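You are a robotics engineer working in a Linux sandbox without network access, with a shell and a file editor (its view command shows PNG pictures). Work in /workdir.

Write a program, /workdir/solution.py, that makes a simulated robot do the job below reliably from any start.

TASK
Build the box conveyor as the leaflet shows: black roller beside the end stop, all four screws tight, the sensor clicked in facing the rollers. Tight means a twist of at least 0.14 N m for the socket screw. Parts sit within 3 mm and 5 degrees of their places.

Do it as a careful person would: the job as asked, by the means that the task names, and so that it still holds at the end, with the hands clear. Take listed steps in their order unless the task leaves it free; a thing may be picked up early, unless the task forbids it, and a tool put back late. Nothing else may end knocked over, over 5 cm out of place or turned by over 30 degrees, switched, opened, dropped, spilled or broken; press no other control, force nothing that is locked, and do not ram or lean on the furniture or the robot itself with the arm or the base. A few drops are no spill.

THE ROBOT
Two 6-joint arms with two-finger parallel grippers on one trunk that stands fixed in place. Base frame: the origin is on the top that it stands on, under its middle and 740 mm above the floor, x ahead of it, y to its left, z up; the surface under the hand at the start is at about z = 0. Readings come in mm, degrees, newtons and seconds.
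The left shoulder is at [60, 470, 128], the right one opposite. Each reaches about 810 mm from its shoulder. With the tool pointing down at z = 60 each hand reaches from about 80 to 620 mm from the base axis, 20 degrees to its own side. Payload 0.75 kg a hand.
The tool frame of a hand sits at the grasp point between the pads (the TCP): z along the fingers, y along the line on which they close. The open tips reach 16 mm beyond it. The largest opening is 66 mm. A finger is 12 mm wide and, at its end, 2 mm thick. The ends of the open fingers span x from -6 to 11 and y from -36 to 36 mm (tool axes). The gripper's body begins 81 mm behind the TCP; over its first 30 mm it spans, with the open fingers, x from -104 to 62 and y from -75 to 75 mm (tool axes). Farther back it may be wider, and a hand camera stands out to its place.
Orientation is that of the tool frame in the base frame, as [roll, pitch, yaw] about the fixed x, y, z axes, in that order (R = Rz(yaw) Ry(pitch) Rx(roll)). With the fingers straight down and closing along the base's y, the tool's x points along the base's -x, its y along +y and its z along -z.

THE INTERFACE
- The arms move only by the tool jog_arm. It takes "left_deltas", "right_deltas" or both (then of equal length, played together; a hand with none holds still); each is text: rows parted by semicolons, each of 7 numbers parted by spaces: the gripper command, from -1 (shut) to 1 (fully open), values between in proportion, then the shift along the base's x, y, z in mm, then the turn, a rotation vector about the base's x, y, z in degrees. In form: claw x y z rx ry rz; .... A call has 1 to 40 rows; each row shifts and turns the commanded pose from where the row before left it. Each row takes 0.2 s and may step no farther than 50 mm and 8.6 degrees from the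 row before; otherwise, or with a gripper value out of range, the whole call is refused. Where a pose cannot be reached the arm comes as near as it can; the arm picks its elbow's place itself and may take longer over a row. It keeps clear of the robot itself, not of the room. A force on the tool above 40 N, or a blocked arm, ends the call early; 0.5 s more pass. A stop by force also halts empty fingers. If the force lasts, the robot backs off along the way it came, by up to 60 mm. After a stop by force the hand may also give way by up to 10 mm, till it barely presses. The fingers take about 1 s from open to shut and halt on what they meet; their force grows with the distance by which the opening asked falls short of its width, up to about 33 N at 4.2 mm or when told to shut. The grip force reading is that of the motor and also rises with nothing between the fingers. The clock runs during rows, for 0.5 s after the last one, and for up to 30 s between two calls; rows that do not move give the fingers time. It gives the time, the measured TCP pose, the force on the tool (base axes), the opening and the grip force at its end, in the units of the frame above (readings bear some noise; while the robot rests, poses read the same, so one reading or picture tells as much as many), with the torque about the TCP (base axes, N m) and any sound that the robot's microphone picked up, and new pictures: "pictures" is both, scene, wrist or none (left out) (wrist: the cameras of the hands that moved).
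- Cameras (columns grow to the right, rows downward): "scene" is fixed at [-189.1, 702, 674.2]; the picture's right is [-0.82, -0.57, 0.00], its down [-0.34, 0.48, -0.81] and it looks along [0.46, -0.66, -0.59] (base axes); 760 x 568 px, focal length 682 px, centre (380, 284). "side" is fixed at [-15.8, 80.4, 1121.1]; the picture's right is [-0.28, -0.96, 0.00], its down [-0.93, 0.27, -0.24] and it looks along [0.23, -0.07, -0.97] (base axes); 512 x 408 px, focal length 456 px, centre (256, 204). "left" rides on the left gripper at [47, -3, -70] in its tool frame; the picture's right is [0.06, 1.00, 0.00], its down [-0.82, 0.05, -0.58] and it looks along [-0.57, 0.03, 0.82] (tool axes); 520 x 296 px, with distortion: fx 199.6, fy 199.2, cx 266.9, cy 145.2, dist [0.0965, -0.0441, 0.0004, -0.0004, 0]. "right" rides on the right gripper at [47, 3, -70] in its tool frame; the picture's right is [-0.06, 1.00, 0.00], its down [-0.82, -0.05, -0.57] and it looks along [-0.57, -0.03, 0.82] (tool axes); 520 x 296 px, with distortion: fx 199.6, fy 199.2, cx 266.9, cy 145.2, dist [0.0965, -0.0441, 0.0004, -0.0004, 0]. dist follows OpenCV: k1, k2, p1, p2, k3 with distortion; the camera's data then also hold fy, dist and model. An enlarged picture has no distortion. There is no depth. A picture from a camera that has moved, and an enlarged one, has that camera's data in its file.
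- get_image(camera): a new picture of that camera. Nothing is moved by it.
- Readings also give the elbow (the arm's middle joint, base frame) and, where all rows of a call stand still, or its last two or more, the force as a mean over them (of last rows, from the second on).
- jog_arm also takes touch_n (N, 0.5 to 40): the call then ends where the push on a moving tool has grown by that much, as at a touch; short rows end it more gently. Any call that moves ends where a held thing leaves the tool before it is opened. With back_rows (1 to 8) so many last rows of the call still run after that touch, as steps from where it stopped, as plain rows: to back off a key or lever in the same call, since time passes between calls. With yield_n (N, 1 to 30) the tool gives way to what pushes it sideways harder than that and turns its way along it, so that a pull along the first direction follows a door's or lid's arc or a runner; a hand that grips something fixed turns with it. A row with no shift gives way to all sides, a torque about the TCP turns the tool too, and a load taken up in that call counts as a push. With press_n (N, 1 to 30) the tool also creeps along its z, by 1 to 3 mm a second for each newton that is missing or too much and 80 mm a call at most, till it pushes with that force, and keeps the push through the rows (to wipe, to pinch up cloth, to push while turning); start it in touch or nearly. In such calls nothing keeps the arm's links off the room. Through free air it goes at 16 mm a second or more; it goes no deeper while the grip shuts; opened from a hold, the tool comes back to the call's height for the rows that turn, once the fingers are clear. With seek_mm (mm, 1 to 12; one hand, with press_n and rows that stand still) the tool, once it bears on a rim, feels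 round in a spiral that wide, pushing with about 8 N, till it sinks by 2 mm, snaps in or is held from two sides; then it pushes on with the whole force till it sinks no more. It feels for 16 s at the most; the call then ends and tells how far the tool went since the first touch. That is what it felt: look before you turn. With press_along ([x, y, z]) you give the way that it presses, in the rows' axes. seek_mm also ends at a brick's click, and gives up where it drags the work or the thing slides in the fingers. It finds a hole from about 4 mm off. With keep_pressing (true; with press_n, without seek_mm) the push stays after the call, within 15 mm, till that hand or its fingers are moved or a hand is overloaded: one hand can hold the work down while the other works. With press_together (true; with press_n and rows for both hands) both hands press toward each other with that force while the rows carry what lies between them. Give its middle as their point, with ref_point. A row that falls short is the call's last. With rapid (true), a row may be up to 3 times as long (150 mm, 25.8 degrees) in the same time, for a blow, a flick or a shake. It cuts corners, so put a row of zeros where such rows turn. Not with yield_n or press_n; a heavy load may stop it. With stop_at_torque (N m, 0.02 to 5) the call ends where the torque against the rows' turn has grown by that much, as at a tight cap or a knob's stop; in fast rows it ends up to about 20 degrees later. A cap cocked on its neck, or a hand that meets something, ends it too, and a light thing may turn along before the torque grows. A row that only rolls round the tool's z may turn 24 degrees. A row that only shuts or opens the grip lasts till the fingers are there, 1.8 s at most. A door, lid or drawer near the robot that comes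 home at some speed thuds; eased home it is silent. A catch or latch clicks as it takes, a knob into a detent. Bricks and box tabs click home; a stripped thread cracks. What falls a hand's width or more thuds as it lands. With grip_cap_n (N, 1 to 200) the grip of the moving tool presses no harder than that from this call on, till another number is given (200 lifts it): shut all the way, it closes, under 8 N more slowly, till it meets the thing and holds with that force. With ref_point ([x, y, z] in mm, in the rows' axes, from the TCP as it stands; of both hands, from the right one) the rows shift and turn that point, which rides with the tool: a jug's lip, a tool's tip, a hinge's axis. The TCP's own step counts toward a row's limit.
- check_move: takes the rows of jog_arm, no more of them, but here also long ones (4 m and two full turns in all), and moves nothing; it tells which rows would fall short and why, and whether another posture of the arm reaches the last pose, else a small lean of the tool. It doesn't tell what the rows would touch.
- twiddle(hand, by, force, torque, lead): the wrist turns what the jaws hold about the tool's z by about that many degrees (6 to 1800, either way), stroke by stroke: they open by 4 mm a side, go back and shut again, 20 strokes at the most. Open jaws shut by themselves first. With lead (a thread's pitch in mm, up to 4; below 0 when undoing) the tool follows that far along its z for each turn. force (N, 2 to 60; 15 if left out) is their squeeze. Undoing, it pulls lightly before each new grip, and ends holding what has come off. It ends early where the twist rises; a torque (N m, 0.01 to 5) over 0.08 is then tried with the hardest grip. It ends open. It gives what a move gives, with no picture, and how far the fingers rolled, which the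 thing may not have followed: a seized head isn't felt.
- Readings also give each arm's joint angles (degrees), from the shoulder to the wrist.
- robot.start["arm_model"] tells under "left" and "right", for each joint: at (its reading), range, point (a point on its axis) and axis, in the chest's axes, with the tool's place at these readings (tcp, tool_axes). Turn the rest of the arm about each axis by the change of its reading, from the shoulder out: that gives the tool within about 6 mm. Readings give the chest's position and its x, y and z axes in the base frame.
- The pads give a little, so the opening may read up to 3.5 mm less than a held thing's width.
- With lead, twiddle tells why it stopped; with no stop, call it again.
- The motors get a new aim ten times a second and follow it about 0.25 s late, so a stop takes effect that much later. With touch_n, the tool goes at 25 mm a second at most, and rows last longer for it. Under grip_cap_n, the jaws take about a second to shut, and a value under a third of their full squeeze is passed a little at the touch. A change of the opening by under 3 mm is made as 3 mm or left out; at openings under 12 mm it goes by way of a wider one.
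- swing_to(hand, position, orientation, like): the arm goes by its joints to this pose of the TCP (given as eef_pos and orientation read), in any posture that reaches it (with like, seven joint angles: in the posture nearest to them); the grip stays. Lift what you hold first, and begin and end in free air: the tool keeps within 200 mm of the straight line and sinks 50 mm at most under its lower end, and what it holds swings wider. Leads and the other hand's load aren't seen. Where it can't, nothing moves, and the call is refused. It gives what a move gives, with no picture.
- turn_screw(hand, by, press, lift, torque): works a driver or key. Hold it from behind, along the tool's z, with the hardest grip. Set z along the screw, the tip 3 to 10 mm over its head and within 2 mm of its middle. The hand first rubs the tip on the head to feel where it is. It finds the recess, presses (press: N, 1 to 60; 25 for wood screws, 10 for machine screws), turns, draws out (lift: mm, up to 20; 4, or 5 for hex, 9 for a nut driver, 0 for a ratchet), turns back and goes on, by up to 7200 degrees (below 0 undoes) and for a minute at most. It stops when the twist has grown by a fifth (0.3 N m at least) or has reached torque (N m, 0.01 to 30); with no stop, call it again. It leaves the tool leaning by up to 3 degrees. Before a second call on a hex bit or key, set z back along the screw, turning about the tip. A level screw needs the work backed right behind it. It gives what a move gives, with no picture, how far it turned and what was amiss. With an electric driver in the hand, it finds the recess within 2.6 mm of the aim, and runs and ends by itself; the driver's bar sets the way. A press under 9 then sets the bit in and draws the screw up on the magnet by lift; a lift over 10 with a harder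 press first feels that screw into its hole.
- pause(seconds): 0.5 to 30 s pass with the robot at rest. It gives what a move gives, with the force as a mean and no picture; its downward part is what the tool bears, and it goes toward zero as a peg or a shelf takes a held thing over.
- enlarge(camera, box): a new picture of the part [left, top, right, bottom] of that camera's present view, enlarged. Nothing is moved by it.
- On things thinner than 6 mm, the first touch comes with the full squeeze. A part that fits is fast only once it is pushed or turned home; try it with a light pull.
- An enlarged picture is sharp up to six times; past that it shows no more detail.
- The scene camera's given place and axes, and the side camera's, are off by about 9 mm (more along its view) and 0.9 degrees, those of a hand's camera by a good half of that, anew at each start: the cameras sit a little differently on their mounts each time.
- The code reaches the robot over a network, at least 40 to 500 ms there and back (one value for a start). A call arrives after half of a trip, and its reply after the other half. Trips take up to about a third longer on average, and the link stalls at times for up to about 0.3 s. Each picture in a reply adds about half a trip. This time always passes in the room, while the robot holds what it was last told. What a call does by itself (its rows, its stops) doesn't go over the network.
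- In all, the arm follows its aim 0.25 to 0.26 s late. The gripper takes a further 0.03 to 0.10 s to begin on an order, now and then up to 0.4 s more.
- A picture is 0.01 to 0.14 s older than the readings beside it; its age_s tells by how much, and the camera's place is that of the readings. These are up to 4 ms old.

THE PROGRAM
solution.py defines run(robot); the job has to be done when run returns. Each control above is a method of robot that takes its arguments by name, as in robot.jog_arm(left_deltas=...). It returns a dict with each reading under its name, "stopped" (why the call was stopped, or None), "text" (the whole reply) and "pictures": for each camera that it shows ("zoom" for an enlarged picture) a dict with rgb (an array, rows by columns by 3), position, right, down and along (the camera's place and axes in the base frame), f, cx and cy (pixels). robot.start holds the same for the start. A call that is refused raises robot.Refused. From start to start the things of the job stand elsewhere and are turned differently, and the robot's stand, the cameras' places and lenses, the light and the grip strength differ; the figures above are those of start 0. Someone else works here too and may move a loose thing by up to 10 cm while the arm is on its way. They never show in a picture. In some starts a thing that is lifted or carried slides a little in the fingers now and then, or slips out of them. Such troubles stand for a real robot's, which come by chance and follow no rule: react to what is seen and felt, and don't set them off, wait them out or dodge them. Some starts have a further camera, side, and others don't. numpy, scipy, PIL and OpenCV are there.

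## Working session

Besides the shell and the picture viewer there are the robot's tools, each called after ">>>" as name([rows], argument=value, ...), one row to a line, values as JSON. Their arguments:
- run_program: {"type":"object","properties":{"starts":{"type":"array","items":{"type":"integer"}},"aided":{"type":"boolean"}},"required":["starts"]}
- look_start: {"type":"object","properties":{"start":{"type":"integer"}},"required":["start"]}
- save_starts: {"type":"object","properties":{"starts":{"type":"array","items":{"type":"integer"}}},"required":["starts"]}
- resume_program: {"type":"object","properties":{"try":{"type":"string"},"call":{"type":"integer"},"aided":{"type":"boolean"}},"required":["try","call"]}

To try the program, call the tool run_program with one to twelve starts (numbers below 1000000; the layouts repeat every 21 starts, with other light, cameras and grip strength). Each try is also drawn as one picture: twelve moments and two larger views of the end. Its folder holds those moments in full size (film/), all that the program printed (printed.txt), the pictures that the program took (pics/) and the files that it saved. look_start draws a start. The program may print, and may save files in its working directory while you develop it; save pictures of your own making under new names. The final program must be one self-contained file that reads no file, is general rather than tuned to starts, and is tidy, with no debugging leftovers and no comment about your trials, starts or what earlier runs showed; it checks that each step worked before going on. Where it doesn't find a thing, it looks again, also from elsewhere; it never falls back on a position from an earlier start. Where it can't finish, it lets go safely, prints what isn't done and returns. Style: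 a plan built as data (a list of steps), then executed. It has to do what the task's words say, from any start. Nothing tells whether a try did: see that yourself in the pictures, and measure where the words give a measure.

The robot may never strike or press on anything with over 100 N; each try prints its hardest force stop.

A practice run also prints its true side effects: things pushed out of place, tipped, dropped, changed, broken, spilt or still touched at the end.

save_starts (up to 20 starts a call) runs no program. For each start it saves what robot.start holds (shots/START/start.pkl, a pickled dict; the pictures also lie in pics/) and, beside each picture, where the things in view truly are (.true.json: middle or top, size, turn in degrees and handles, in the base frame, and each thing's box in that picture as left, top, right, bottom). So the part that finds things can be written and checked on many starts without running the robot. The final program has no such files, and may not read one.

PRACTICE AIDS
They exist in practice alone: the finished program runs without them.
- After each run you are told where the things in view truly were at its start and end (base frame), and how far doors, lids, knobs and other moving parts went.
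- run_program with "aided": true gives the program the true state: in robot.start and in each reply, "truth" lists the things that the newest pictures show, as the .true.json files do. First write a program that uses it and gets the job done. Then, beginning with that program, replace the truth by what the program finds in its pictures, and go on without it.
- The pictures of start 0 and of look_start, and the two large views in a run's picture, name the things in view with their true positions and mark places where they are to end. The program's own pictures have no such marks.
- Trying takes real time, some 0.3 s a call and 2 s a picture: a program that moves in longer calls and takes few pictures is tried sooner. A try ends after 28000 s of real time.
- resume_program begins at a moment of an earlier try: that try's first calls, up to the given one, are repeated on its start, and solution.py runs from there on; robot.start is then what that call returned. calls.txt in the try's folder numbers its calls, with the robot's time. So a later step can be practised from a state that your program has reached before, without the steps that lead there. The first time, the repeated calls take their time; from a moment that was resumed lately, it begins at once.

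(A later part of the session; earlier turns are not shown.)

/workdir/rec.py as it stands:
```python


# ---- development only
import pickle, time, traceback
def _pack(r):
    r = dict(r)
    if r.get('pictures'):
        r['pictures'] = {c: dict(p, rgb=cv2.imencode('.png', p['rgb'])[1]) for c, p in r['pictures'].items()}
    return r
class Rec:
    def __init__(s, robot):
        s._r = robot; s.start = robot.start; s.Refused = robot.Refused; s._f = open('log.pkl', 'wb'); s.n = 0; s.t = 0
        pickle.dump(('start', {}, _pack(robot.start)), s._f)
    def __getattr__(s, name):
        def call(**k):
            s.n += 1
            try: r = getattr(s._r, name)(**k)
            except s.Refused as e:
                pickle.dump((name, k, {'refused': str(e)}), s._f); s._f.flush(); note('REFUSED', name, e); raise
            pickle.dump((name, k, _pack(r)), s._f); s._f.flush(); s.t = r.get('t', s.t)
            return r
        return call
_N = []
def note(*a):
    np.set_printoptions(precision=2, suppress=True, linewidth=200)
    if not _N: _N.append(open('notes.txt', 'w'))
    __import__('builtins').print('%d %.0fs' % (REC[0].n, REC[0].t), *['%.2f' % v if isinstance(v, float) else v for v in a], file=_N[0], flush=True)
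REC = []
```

```bash
cd /workdir && ls && wc -l src/*.py head.py body.py rec.py && cat mk.sh && cat head.py src/a_geom.py src/b_shape.py
```

```text
__pycache__
body.py
bund.pkl
bund.py
cal2.pkl
cal23.pkl
cal44.pkl
cal8.pkl
ch.py
ch2.py
dev.py
dry.py
fing.py
fits.pkl
follow.pkl
fp.pkl
fr1.py
fv.py
head.py
lg.py
lg2.py
mk.sh
mont.py
o1.txt
o2.txt
off.py
old
pics
plot.py
rec.py
rp.py
rq.py
runs
shots
solution.py
src
start0
su.py
sv.py
t.py
t2.py
t3.py
tp.py
tr.py
v
w0.pkl
w10.pkl
w12.pkl
w13.pkl
w3.pkl
w4.pkl
w5.pkl
w9.pkl
xlib.py
   80 src/a_geom.py
  122 src/b_shape.py
  208 src/c_view.py
   67 src/d_links.py
   90 src/e_belief.py
  159 src/f_parts.py
   98 src/g_eye.py
  100 src/h_arm.py
  181 src/i_world.py
  178 src/j_plan.py
  306 src/k_job.py
   12 head.py
   65 body.py
   28 rec.py
 1694 total
#!/bin/bash
cd /workdir; (cat head.py; for f in src/*.py; do cat $f; echo; echo; done; cat rec.py ${1:-body.py}) > solution.py; python3 -m py_compile solution.py
"""Builds the box conveyor: finds the parts with the hand cameras, then works through PLAN and checks every step."""
from itertools import product

import cv2
import numpy as np
from scipy.linalg import block_diag
from scipy.spatial.transform import Rotation

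RAD = np.pi / 180
X, Y, Z = np.eye(3)


# ---------------------------------------------------------------- poses


def rot(vector):
    """Rotation matrix of a rotation vector in degrees."""
    return cv2.Rodrigues(np.radians(np.asarray(vector, float)))[0]


def rotvec(matrix):
    return Rotation.from_matrix(matrix).as_rotvec(degrees=True)


def pose(place=(0, 0, 0), axes=None):
    T = np.eye(4)
    T[:3, 3] = place
    if axes is not None:
        T[:3, :3] = axes
    return T


def shift(x=0.0, y=0.0, z=0.0):
    return pose((x, y, z))


def turn(x=0.0, y=0.0, z=0.0):
    return pose(axes=rot((x, y, z)))


def inv(T):
    return pose(-T[:3, :3].T @ T[:3, 3], T[:3, :3].T)


def apply(T, points):
    return np.asarray(points, float) @ T[:3, :3].T + T[:3, 3]


def unit(v):
    return np.asarray(v, float) / (np.linalg.norm(v, axis=-1, keepdims=True) + 1e-12)


def twist(d):
    """The pose of a small step: three shifts in mm, three turns in degrees."""
    return pose(d[:3], rot(d[3:]))


def untwist(T):
    return np.r_[T[:3, 3], rotvec(T[:3, :3])]


def gap_to(T, goal):
    """Shift and turn, in base axes, that take pose T to the goal."""
    return np.r_[goal[:3, 3] - T[:3, 3], rotvec(goal[:3, :3] @ T[:3, :3].T)]


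def moved(T, d):
    return pose(T[:3, 3] + d[:3], rot(d[3:]) @ T[:3, :3])


def raised(T, dz):
    return shift(z=dz) @ T


def adjoint(T):
    """Carries a step given in T's own axes over to the axes that T is given in."""
    A = np.zeros((6, 6))
    A[:3, :3] = A[3:, 3:] = T[:3, :3]
    A[:3, 3:] = np.cross(T[:3, 3], T[:3, :3].T).T * RAD
    return A


def heading(v):
    return float(np.degrees(np.arctan2(v[1], v[0])))


def wrap(angle, period=360.0):
    return (angle + period / 2) % period - period / 2


def spread(*sigmas):
    return np.diag(np.square(np.asarray(sigmas, float)))
# ---------------------------------------------------------------- shapes


def rectangle(xs, ys):
    (x0, x1), (y0, y1) = sorted(xs), sorted(ys)
    return [(x0, y0), (x1, y0), (x1, y1), (x0, y1)]


class Shape:
    """Convex solids, and the edges that they may show in a picture."""

    def __init__(self):
        self.solids = []
        self.rows = []

    def edge(self, a, b, normal_1, normal_2, crease=True, weight=1.0):
        self.rows.append(np.r_[a, b, normal_1, normal_2, float(crease), weight])

    def ring(self, centre, radius, normal=(0, 0, 1), weight=1.0, sides=16):
        """The rim of a hole in a face."""
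        n = unit(normal)
        a = unit(np.cross(n, (0.6, 0.8, 0.0) if abs(n[2]) > 0.5 else (0, 0, 1)))
        angles = np.arange(sides + 1) * 2 * np.pi / sides
        rim = centre + radius * 1.013 * (np.outer(np.cos(angles), a) + np.outer(np.sin(angles), np.cross(n, a)))
        for p, q in zip(rim, rim[1:]):
            self.edge(p, q, n, n, weight=weight)
        return self

    def prism(self, outline, low, high, T=np.eye(4), weight=1.0, creases=True, upper=None):
        """A convex outline (anticlockwise) drawn out along z; it may taper to an upper outline."""
        foot, top = (apply(T, np.c_[o, np.full(len(o), z)]) for o, z in ((outline, low), (outline if upper is None else upper, high)))
        normals, up = unit(np.cross(np.roll(foot, -1, 0) - foot, top - foot)), T[:3, 2]
        planes = np.vstack([np.c_[normals, -(normals * foot).sum(1)], np.r_[up, -up @ top[0]], np.r_[-up, up @ foot[0]]])
        self.solids.append((planes, np.vstack([foot, top])))
        for i in range(len(foot) if weight else 0):
            j = (i + 1) % len(foot)
            self.edge(foot[i], top[i], normals[i - 1], normals[i], creases and normals[i - 1] @ normals[i] < 0.5, weight)
            self.edge(top[i], top[j], up, normals[i], creases, weight)
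            self.edge(foot[i], foot[j], -up, normals[i], creases, weight)
        return self

    def box(self, xs, ys, zs, corner=0.0, **how):
        (x0, x1), (y0, y1), c = sorted(xs), sorted(ys), corner
        outline = rectangle(xs, ys)
        if c:
            centres = [(x0 + c, y0 + c), (x1 - c, y0 + c), (x1 - c, y1 - c), (x0 + c, y1 - c)]
            outline = [(x + c * np.cos(a), y + c * np.sin(a)) for k, (x, y) in enumerate(centres)
                       for a in np.radians(180 + 90 * k + np.array([0, 30, 60, 90]))]
        return self.prism(outline, *zs, **how)

    def cylinder(self, radius, low, high, sides=24, **how):
        angles = np.arange(sides) * 2 * np.pi / sides
        radius = radius * 2 / (1 + np.cos(np.pi / sides))
        return self.prism(radius * np.c_[np.cos(angles), np.sin(angles)], low, high, **how)

    def join(self, other, T):
        """Takes in another shape at a pose."""
        self.solids += other.placed(T)
        for row in other.rows:
            self.rows.append(np.r_[apply(T, row[:6].reshape(2, 3)).ravel(), (row[6:12].reshape(2, 3) @ T[:3, :3].T).ravel(), row[12:]])
        return self

    def placed(self, T):
        """The solids (planes and corners) at a pose."""
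        back = inv(T)
        return [(planes @ back, apply(T, corners)) for planes, corners in self.solids]

    def outline(self, view, T, spacing):
        """Points on the edges that face the camera: places, directions, weights, outward normals."""
        rows = np.array(self.rows)
        eye = apply(inv(T), view.T[:3, 3])
        sight = unit(eye - (rows[:, 0:3] + rows[:, 3:6]) / 2)
        first, second = (sight * rows[:, 6:9]).sum(1) > 0, (sight * rows[:, 9:12]).sum(1) > 0
        keep = (first != second) | (first & second & (rows[:, 12] > 0))
        rows, rim = rows[keep], (first != second)[keep]
        a, b = rows[:, 0:3], rows[:, 3:6]
        length = np.linalg.norm(b - a, axis=1)
        along = unit(b - a)
        nearest = a + along * np.clip(((eye - a) * along).sum(1), 0, length)[:, None]
        pixels = length * view.f / np.maximum(np.linalg.norm(nearest - eye, axis=1), 30)
        counts = np.clip(np.ceil(pixels / spacing), 1, 200).astype(int)
        index = np.repeat(np.arange(len(rows)), counts)
        part = (np.arange(len(index)) - np.repeat(np.cumsum(counts) - counts, counts) + 0.5) / counts[index]
        points = a[index] + (b - a)[index] * part[:, None]
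        steps = ((b - a) / counts[:, None])[index]
        outward = (rows[:, 6:9] + rows[:, 9:12]) * rim[:, None]
        return points, steps, rows[index, 13], outward[index]


def hidden(eye, points, solids, slack=1.0):
    """Which of the points lie behind one of the solids, seen from the eye."""
    rays = points - eye
    length = np.linalg.norm(rays, axis=1)
    result = np.zeros(len(points), bool)
    for planes, corners in solids:
        middle = corners.mean(0)
        radius = np.linalg.norm(corners - middle, axis=1).max()
        towards = middle - eye
        reach = rays @ towards / length
        near = np.flatnonzero(~result & (towards @ towards - reach ** 2 < radius ** 2) & (reach - radius < length))
        if not len(near):
            continue
        start = planes[:, :3] @ eye + planes[:, 3] + 0.12
        rate = rays[near] @ planes[:, :3].T
        cross = -start / np.where(np.abs(rate) < 1e-9, 1e-9, rate)
        enter = np.where(rate < 0, cross, 0.0).max(1)
        leave = np.where(rate >= 0, cross, 1.0).min(1)
        result[near] = (enter < leave) & (enter < 1 - slack / length[near])
    return result


def clearances(centres, radii, solids, far=20.0):
    """For each set of balls, how far it stays from each of the solids (at most far)."""
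    result = np.full((len(centres), len(solids)), far)
    radii = np.broadcast_to(radii, centres.shape[:2])
    low, high = (centres - radii[..., None] - far).min(1), (centres + radii[..., None] + far).max(1)
    for k, (planes, corners) in enumerate(solids):
        near = ((high > corners.min(0)) & (low < corners.max(0))).all(1)
        if near.any():
            distance = (centres[near] @ planes[:, :3].T + planes[:, 3]).max(2) - radii[near]
            result[near, k] = np.minimum(distance.min(1), far)
    return result
```

```bash
cd /workdir && cat src/c_view.py src/d_links.py src/e_belief.py
```

```text
# ---------------------------------------------------------------- pictures


def disc(radius):
    return cv2.getStructuringElement(cv2.MORPH_ELLIPSE, (2 * int(radius) + 1,) * 2)


def camera_pose(picture):
    axes = np.c_[picture["right"], picture["down"], picture["along"]]
    return pose(picture["position"], Rotation.from_matrix(axes).as_matrix())


class View:
    """A picture without distortion, and the pose of its camera."""

    def __init__(self, picture, T=None, gains=1.0):
        self.rgb = (picture["rgb"] * gains).astype(np.float32)
        self.f = float(picture["f"])
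        self.centre = np.array([picture["cx"], picture["cy"]], float) - 0.5
        self.size = np.array(self.rgb.shape[1::-1])
        self.T = camera_pose(picture) if T is None else T
        self.blind = np.zeros(self.rgb.shape[:2], bool)
        self.layers = {}

    def project(self, points):
        p = apply(inv(self.T), points)
        return self.centre + self.f * p[..., :2] / np.maximum(p[..., 2:], 1.0)

    def rays(self, pixels):
        flat = (np.asarray(pixels, float) - self.centre) / self.f
        return np.concatenate([flat, np.ones(flat.shape[:-1] + (1,))], -1) @ self.T[:3, :3].T

    def on_level(self, pixels, z):
        rays = self.rays(pixels)
        return self.T[:3, 3] + rays * ((z - self.T[2, 3]) / np.minimum(rays[..., 2:], -1e-3))

    def shows(self, pixels, margin=0, covered=False):
        inside = ((pixels >= margin) & (pixels <= self.size - 1 - margin)).all(-1)
        column, row = np.moveaxis(np.clip(np.round(pixels), 0, self.size - 1).astype(int), -1, 0)
        return inside & ~(self.blind | covered)[row, column]

    def silhouette(self, solids, grow=0):
        mask = np.zeros(self.blind.shape, np.uint8)
        back = inv(self.T)
        for _, corners in solids:
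            depth = apply(back, corners)[:, 2]
            ahead, behind = corners[depth > 8], corners[depth <= 8]
            part = (depth[depth > 8, None] - 8) / (depth[depth > 8, None] - depth[depth <= 8])
            cut = ahead[:, None] + part[..., None] * (behind - ahead[:, None])
            if len(ahead):
                pixels = np.round(self.project(np.vstack([ahead, cut.reshape(-1, 3)])) * 4).astype(np.int32)
                cv2.fillConvexPoly(mask, cv2.convexHull(pixels), 1, shift=2)
        return cv2.dilate(mask, disc(grow)) > 0

    def layer(self, name):
        if name not in self.layers:
            self.layers[name] = LAYERS[name](self).astype(np.float32)
        return self.layers[name]

    def sample(self, name, pixels):
        p = pixels.astype(np.float32)
        return cv2.remap(self.layer(name), p[..., 0], p[..., 1], cv2.INTER_LINEAR, borderMode=cv2.BORDER_REPLICATE)


def plain_layer(view):
    """Brightness and two colour differences, scaled so that a clear edge is a step of about one."""
    r, g, b = np.moveaxis(np.sqrt(cv2.GaussianBlur(view.rgb, (0, 0), 0.6) + 8), -1, 0)
    return np.dstack([(r + g + b) / 3, 1.2 * (r - g), 0.9 * (b - (r + g) / 2)]) / 1.5


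def dark_layer(view):
    return -np.sqrt(np.minimum(cv2.GaussianBlur(view.rgb.mean(2), (0, 0), 0.7), 100) + 4) / 1.1


def hues_layer(view):
    return cv2.cvtColor(cv2.GaussianBlur(view.rgb, (0, 0), 0.8) + 6, cv2.COLOR_RGB2HSV)


def ramp(values, low, high):
    return np.clip((values - low) / (high - low), 0, 1)


def tint(hue, width, paleness):
    """A layer that is 1 where the picture has this hue."""
    def layer(view):
        h, s, _ = np.moveaxis(view.layer("hues"), -1, 0)
        return ramp(np.abs(wrap(h - hue)), 1.3 * width, 0.7 * width) * ramp(s, 0.7 * paleness, 1.3 * paleness)
    return layer


def grey_layer(view):
    _, s, v = np.moveaxis(view.layer("hues"), -1, 0)
    return ramp(s, 0.3, 0.16) * (1 - view.layer("table")) * ramp(v, 45, 65)


def black_layer(view):
    v = view.layer("hues")[..., 2]
    return np.maximum(ramp(v, 45, 30), ramp(v, 100, 75) * (1 - view.layer("table")) * (1 - view.layer("wood")) * (1 - view.layer("blue")))


def closed(values, radius):
    return cv2.morphologyEx(values, cv2.MORPH_CLOSE, np.ones((2 * int(radius) + 1,) * 2, np.uint8))


def speck_layer(view):
    """What is nearly black, a glint on that, or a small gap in wood."""
    v, dull = view.layer("hues")[..., 2], 1 - view.layer("table")
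    wood, black = view.layer("wood") * ramp(v, 60, 90), ramp(v, 68, 34)
    gaps = np.maximum(closed(wood, view.f / 20) - wood, closed(black, view.f / 60))
    return np.maximum(black, gaps * dull * ramp(v, 190, 150))


LAYERS = {"plain": plain_layer, "dark": dark_layer, "hues": hues_layer, "grey": grey_layer, "black": black_layer, "speck": speck_layer,
          "table": tint(145, 45, 0.11), "blue": tint(220, 25, 0.3), "yellow": tint(47, 9, 0.5), "wood": tint(30, 14, 0.3),
          "orange": tint(18, 7, 0.5), "red": tint(0, 9, 0.5)}
TABLE_COLOUR = np.array([89.0, 115.0, 99.0])


def white_balance(pictures):
    """Gains that give the table top its proper green."""
    rgb = np.vstack([cv2.blur(p["rgb"], (3, 3)).reshape(-1, 3) for p in pictures]).astype(float)
    r, g, b = rgb.T
    green = (g > 1.12 * r + 3) & (g > 0.98 * b) & (g > 35)
    return TABLE_COLOUR / np.median(rgb[green], 0) if green.sum() > 500 else np.ones(3)


class Marks:
    """The steps in a picture that lie across the edges of a shape, near where these are expected."""

    def __init__(self, view, shape, T, reach, blockers, layer, spacing=4.0):
        self.view = view
        points, steps, weights, outward = shape.outline(view, T, spacing)
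        world = apply(T, points)
        pixels = view.project(world)
        keep = view.shows(pixels, 3) & (apply(inv(view.T), world)[:, 2] > 15)
        keep[keep] = ~hidden(view.T[:3, 3], world[keep], shape.placed(T) + list(blockers))
        self.points, world, pixels = points[keep], world[keep], pixels[keep]
        along = view.project(world + steps[keep] @ T[:3, :3].T) - pixels
        self.weights = weights[keep] * np.minimum(np.linalg.norm(along, axis=1) / spacing, 1.0)
        along = unit(along)
        self.normals = np.c_[along[:, 1], -along[:, 0]]
        side = ((view.project(world + 0.1 * outward[keep] @ T[:3, :3].T) - pixels) * self.normals).sum(1)
        self.normals[side < 0] *= -1
        self.pixels = pixels
        self.offsets = self.strengths = np.zeros((len(pixels), 1))
        if len(pixels):
            self.search(along, reach, layer, np.abs(side) > 1e-9)

    def search(self, along, reach, layer, rim):
        steps = np.arange(-reach - 2, reach + 3)
        line = self.pixels[:, None] + steps[:, None] * self.normals[:, None]
        values = sum(self.view.sample(layer, line + k * along[:, None]) for k in (-1.3, 0, 1.3)) / 3
        slope = values[:, :-2] - values[:, 2:]
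        if slope.ndim == 3:
            slope = np.linalg.norm(slope, axis=2)
        else:
            slope = np.where(rim[:, None], np.maximum(slope, 0), np.abs(slope))
        left, middle, right = slope[:, :-2], slope[:, 1:-1], slope[:, 2:]
        peak = (middle > left) & (middle >= right) & self.view.shows(line[:, 2:-2], 1)
        offsets = steps[2:-2] + 0.5 * (left - right) / np.minimum(left - 2 * middle + right, -1e-6) * peak
        strengths = peak * middle ** 2 / (middle ** 2 + 0.4 ** 2)
        best = np.argsort(-strengths, axis=1)[:, :5]
        self.offsets, self.strengths = np.take_along_axis(offsets, best, 1), np.take_along_axis(strengths, best, 1)

    def misses(self, T):
        """How far each step lies from its edge, and how a step of the pose moves that edge."""
        C = inv(self.view.T) @ T
        p = apply(C, self.points)
        z = np.maximum(p[:, 2:], 1.0)
        pixels = self.view.centre + self.view.f * p[:, :2] / z
        pull = (np.c_[self.normals, -(self.normals * p[:, :2]).sum(1) / z[:, 0]] * self.view.f / z) @ C[:3, :3]
        now = ((pixels - self.pixels) * self.normals).sum(1)
        return self.offsets - now[:, None], np.c_[pull, np.cross(self.points, pull) * RAD]


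class Fit:
    """The pose of a shape that agrees best with the edges in some pictures and with a guess."""

    def __init__(self, shape, views, guess, cover, blockers=(), layer="plain", widths=(6, 3, 1.5, 0.9), start=None):
        self.T, self.support, self.count = guess if start is None else start, 0.0, 0.0
        prior = np.linalg.inv(cover)
        self.information = np.zeros((6, 6))
        for width in widths:
            marks = [Marks(v, shape, self.T, int(3 * width + 2), blockers, layer) for v in views]
            self.marks = [m for m in marks if len(m.points)]
            for _ in range(6):
                self.information, pull, self.support, self.count = self.equations(width)
                step = np.linalg.solve(self.information + prior, pull - prior @ untwist(inv(guess) @ self.T))
                self.T = self.T @ twist(step)
                if np.abs(step).max() < 0.01:
                    break
        self.cover = np.linalg.inv(self.information + prior)
        self.share = self.support / max(self.count, 1e-6)

    def equations(self, width):
        information, pull, support, count = np.zeros((6, 6)), np.zeros(6), 0.0, 0.0
        for marks in self.marks:
            miss, J = marks.misses(self.T)
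            belief = marks.strengths * np.exp(-0.5 * (miss / width) ** 2)
            total = belief.sum(1)
            weight = marks.weights * total / (total + 0.12)
            mean = (belief * miss).sum(1) / (total + 1e-9)
            trust = weight / (0.8 + 0.6 * width ** 2)
            information += J.T @ (J * trust[:, None])
            pull += J.T @ (trust * mean)
            support += weight.sum()
            count += marks.weights.sum()
        return information, pull, support, count
# ---------------------------------------------------------------- the links of an arm

JOINT_AXES = np.array([Z, Y, Y, Z, Y, Z])
JOINT_RANGES = np.array([(-165, 165), (-60, 77), (30, 160), (-125, 125), (14, 120), (-168, 168)], float)


class Links:
    """Kinematics in these joints: swing, lean from upright, elbow bend, forearm roll, wrist bend, tool roll."""

    def __init__(self, model, chest):
        points = np.array(model["point"], float) + chest
        self.shoulder = points[1]
        self.upper, self.fore = np.linalg.norm(points[3] - points[1]), np.linalg.norm(points[5] - points[3])
        self.hand = np.linalg.norm(model["tcp"] + chest - points[5])

    def chain(self, q):
        """The pose of every joint (it turns about its axis in JOINT_AXES), and of the tool."""
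        offsets = [self.shoulder, 0, self.upper * Z, self.fore * Z, 0, 0]
        T, frames = np.eye(4), []
        for offset, axis, angle in zip(offsets, JOINT_AXES, q):
            T = T @ pose(offset, rot(axis * angle))
            frames.append(T)
        return np.array(frames), T @ shift(z=self.hand)

    def elbows(self, q):
        return self.shoulder + self.upper * Rotation.from_euler("ZY", q[:, :2], degrees=True).apply(Z)

    def tools(self, q):
        """The tool's poses for many sets of joint angles."""
        forearm = Rotation.from_euler("ZY", np.c_[q[:, 0], q[:, 1] + q[:, 2]], degrees=True)
        T = np.tile(np.eye(4), (len(q), 1, 1))
        T[:, :3, :3] = (forearm * Rotation.from_euler("ZYZ", q[:, 3:], degrees=True)).as_matrix()
        T[:, :3, 3] = self.elbows(q) + self.fore * forearm.apply(Z) + self.hand * T[:, :3, 2]
        return T

    def joints(self, T):
        """Joint angles for one tool pose or many; the elbow is straight where a pose is too far."""
        x, y, z = np.moveaxis(T[..., :3, 3] - self.hand * T[..., :3, 2] - self.shoulder, -1, 0)
        swing, span = np.arctan2(y, x), np.sqrt(x * x + y * y + z * z)
        bend = np.arccos(np.clip((span ** 2 - self.upper ** 2 - self.fore ** 2) / (2 * self.upper * self.fore), -1, 1))
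        lean = np.arctan2(np.hypot(x, y), z) - np.arctan2(self.fore * np.sin(bend), self.upper + self.fore * np.cos(bend))
        c, s, cp, sp = np.cos(swing), np.sin(swing), np.cos(lean + bend), np.sin(lean + bend)
        forearm = np.stack([np.stack(row, -1) for row in ((c * cp, s * cp, -sp), (-s, c, 0 * c), (c * sp, s * sp, cp))], -2)
        W = forearm @ T[..., :3, :3]
        wrist = [np.arctan2(W[..., 1, 2], W[..., 0, 2]), np.arccos(np.clip(W[..., 2, 2], -1, 1)), np.arctan2(W[..., 2, 1], -W[..., 2, 0])]
        return np.degrees(np.stack([swing, lean, bend] + wrist, -1))

    def drawn_in(self, T, share):
        """The pose at the same height, within reach, and by that share nearer to an easy distance from the shoulder."""
        wrist = T[:3, 3] - self.hand * T[:3, 2] - self.shoulder
        out = np.hypot(*wrist[:2])
        wanted = min(out + share * (330 - out), np.sqrt(max(575 ** 2 - wrist[2] ** 2, 200 ** 2)))
        return shift(*wrist[:2] * (wanted / out - 1)) @ T


def hand_balls(gap):
    """Balls (centre and radius, tool axes) that stand for the gripper; on the fingers they are mere points."""
    balls = [(x, 0, z, r) for x, z, r in ((50, -78, 12), (50, -96, 17), (28, -94, 18), (-45, -108, 27), (-75, -110, 28),
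                                          (-100, -114, 30), (0, -135, 46), (0, -175, 46), (0, -215, 46))]
    balls += [(-8, y, -96, 25) for y in (-42, -21, 0, 21, 42)]
    for side in (1, -1):
        balls += [(x, side * (gap / 2 + y), z, 0) for x in (-27, -13, 1, 15, 29) for y in (3.5, 25) for z in (-46, -62, -78)]
        balls += [(-5, side * (gap / 2 + 26), -95, 19)]
        for up in (0, 2.5, 5, 8, 12, 16, 21, 26, 32, 39, 47):
            balls += [(x, side * (gap / 2 + y), 16 - up, 0) for x in np.linspace(-3.2 - 0.285 * up, 8 + 0.225 * up, 3)
                      for y in (0.065 * up, 2 + 0.36 * up)]
    return np.array(balls, float)
# ---------------------------------------------------------------- what the readings miss


class Belief:
    """One Kalman filter for the errors of both arms and for the poses of all things."""

    def __init__(self):
        self.members, self.cover = [], np.zeros((0, 0))

    def slots(self, member):
        first = sum(m.size for m in self.members[:self.members.index(member)])
        return slice(first, first + member.size)

    def add(self, member, cover):
        self.drop(member)
        self.members.append(member)
        self.cover = block_diag(self.cover, cover)

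    def drop(self, member):
        if member in self.members:
            self.cover = np.delete(np.delete(self.cover, self.slots(member), 0), self.slots(member), 1)
            self.members.remove(member)

    def fade(self, member, keep, noise):
        at = self.slots(member)
        self.cover[at] *= keep[:, None]
        self.cover[:, at] *= keep
        self.cover[at, at] += noise

    def learn(self, H, information, pull):
        """Takes in a measurement of H times the errors, given in information form."""
        soften = np.linalg.inv(4 * np.eye(6) + information @ spread(0.08, 0.08, 0.08, 0.03, 0.03, 0.03))
        information, pull, across = soften @ information, soften @ pull, self.cover @ H.T
        gain = across @ np.linalg.inv(np.eye(6) + information @ H @ across)
        for member in self.members:
            member.adjust(gain[self.slots(member)] @ pull)
        self.cover -= gain @ information @ across.T
        self.cover = (self.cover + self.cover.T) / 2


class Calibration:
    """The errors of one arm: a step at each joint, sag, and a part that holds only near the present pose."""

    NEARBY = np.array([0.4, 0.4, 0.4, 0.12, 0.12, 0.12])
    size = 46

    def __init__(self, links, belief):
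        self.links, self.belief = links, belief
        sigmas = [np.r_[1.5, 1.5, 1.5, 0.5 + 1.8 * axis] for axis in JOINT_AXES]
        belief.add(self, spread(*np.ravel(sigmas), 1, 1, 1, 1, *self.NEARBY))
        self.x, self.last = np.zeros(self.size), np.eye(4)

    def adjust(self, step):
        self.x += step

    def model(self, reading):
        """The true pose of the tool, and how it depends on the errors (in the tool's axes)."""
        frames, tool = self.links.chain(self.links.joints(reading))
        axes = np.einsum("jab,jb->ja", frames[:, :3, :3], JOINT_AXES)
        levers = (np.cross(tool[:3, 3] - frames[:, :3, 3], -Z) * axes).sum(1) / 500
        sag = np.r_[0, self.x[36:40] * levers[1:5], 0]
        T, before, bent = np.eye(4), np.eye(4), []
        for j, frame in enumerate(frames):
            T = T @ inv(before) @ frame @ turn(*JOINT_AXES[j] * sag[j]) @ twist(self.x[6 * j:6 * j + 6])
            before = frame
            bent.append(T)
        T = T @ inv(before) @ reading @ twist(self.x[40:])
        steps = [adjoint(inv(T) @ frame) for frame in bent]
        return T, np.hstack(steps + [steps[j][:, 3:] @ JOINT_AXES[j][:, None] * levers[j] for j in range(1, 5)] + [np.eye(6)])

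    def true(self, reading):
        return self.model(reading)[0]

    def reading_for(self, goal):
        reading = goal
        for _ in range(5):
            reading = reading @ inv(self.true(reading)) @ goal
        return reading

    def offsets(self):
        """About how much each joint's true angle exceeds its reading."""
        return (self.x[:36].reshape(6, 6)[:, 3:] * JOINT_AXES).sum(1)

    def travel(self, reading):
        """Forgets the part that holds only near by, as far as the tool has moved on."""
        way = gap_to(self.last, reading)
        keep = np.exp(-np.linalg.norm(way[:3]) / 200 - np.linalg.norm(way[3:]) / 50)
        self.x[40:] *= keep
        self.belief.fade(self, np.r_[np.ones(40), np.full(6, keep)], spread(*np.zeros(40), *self.NEARBY) * (1 - keep ** 2))
        self.last = reading
```

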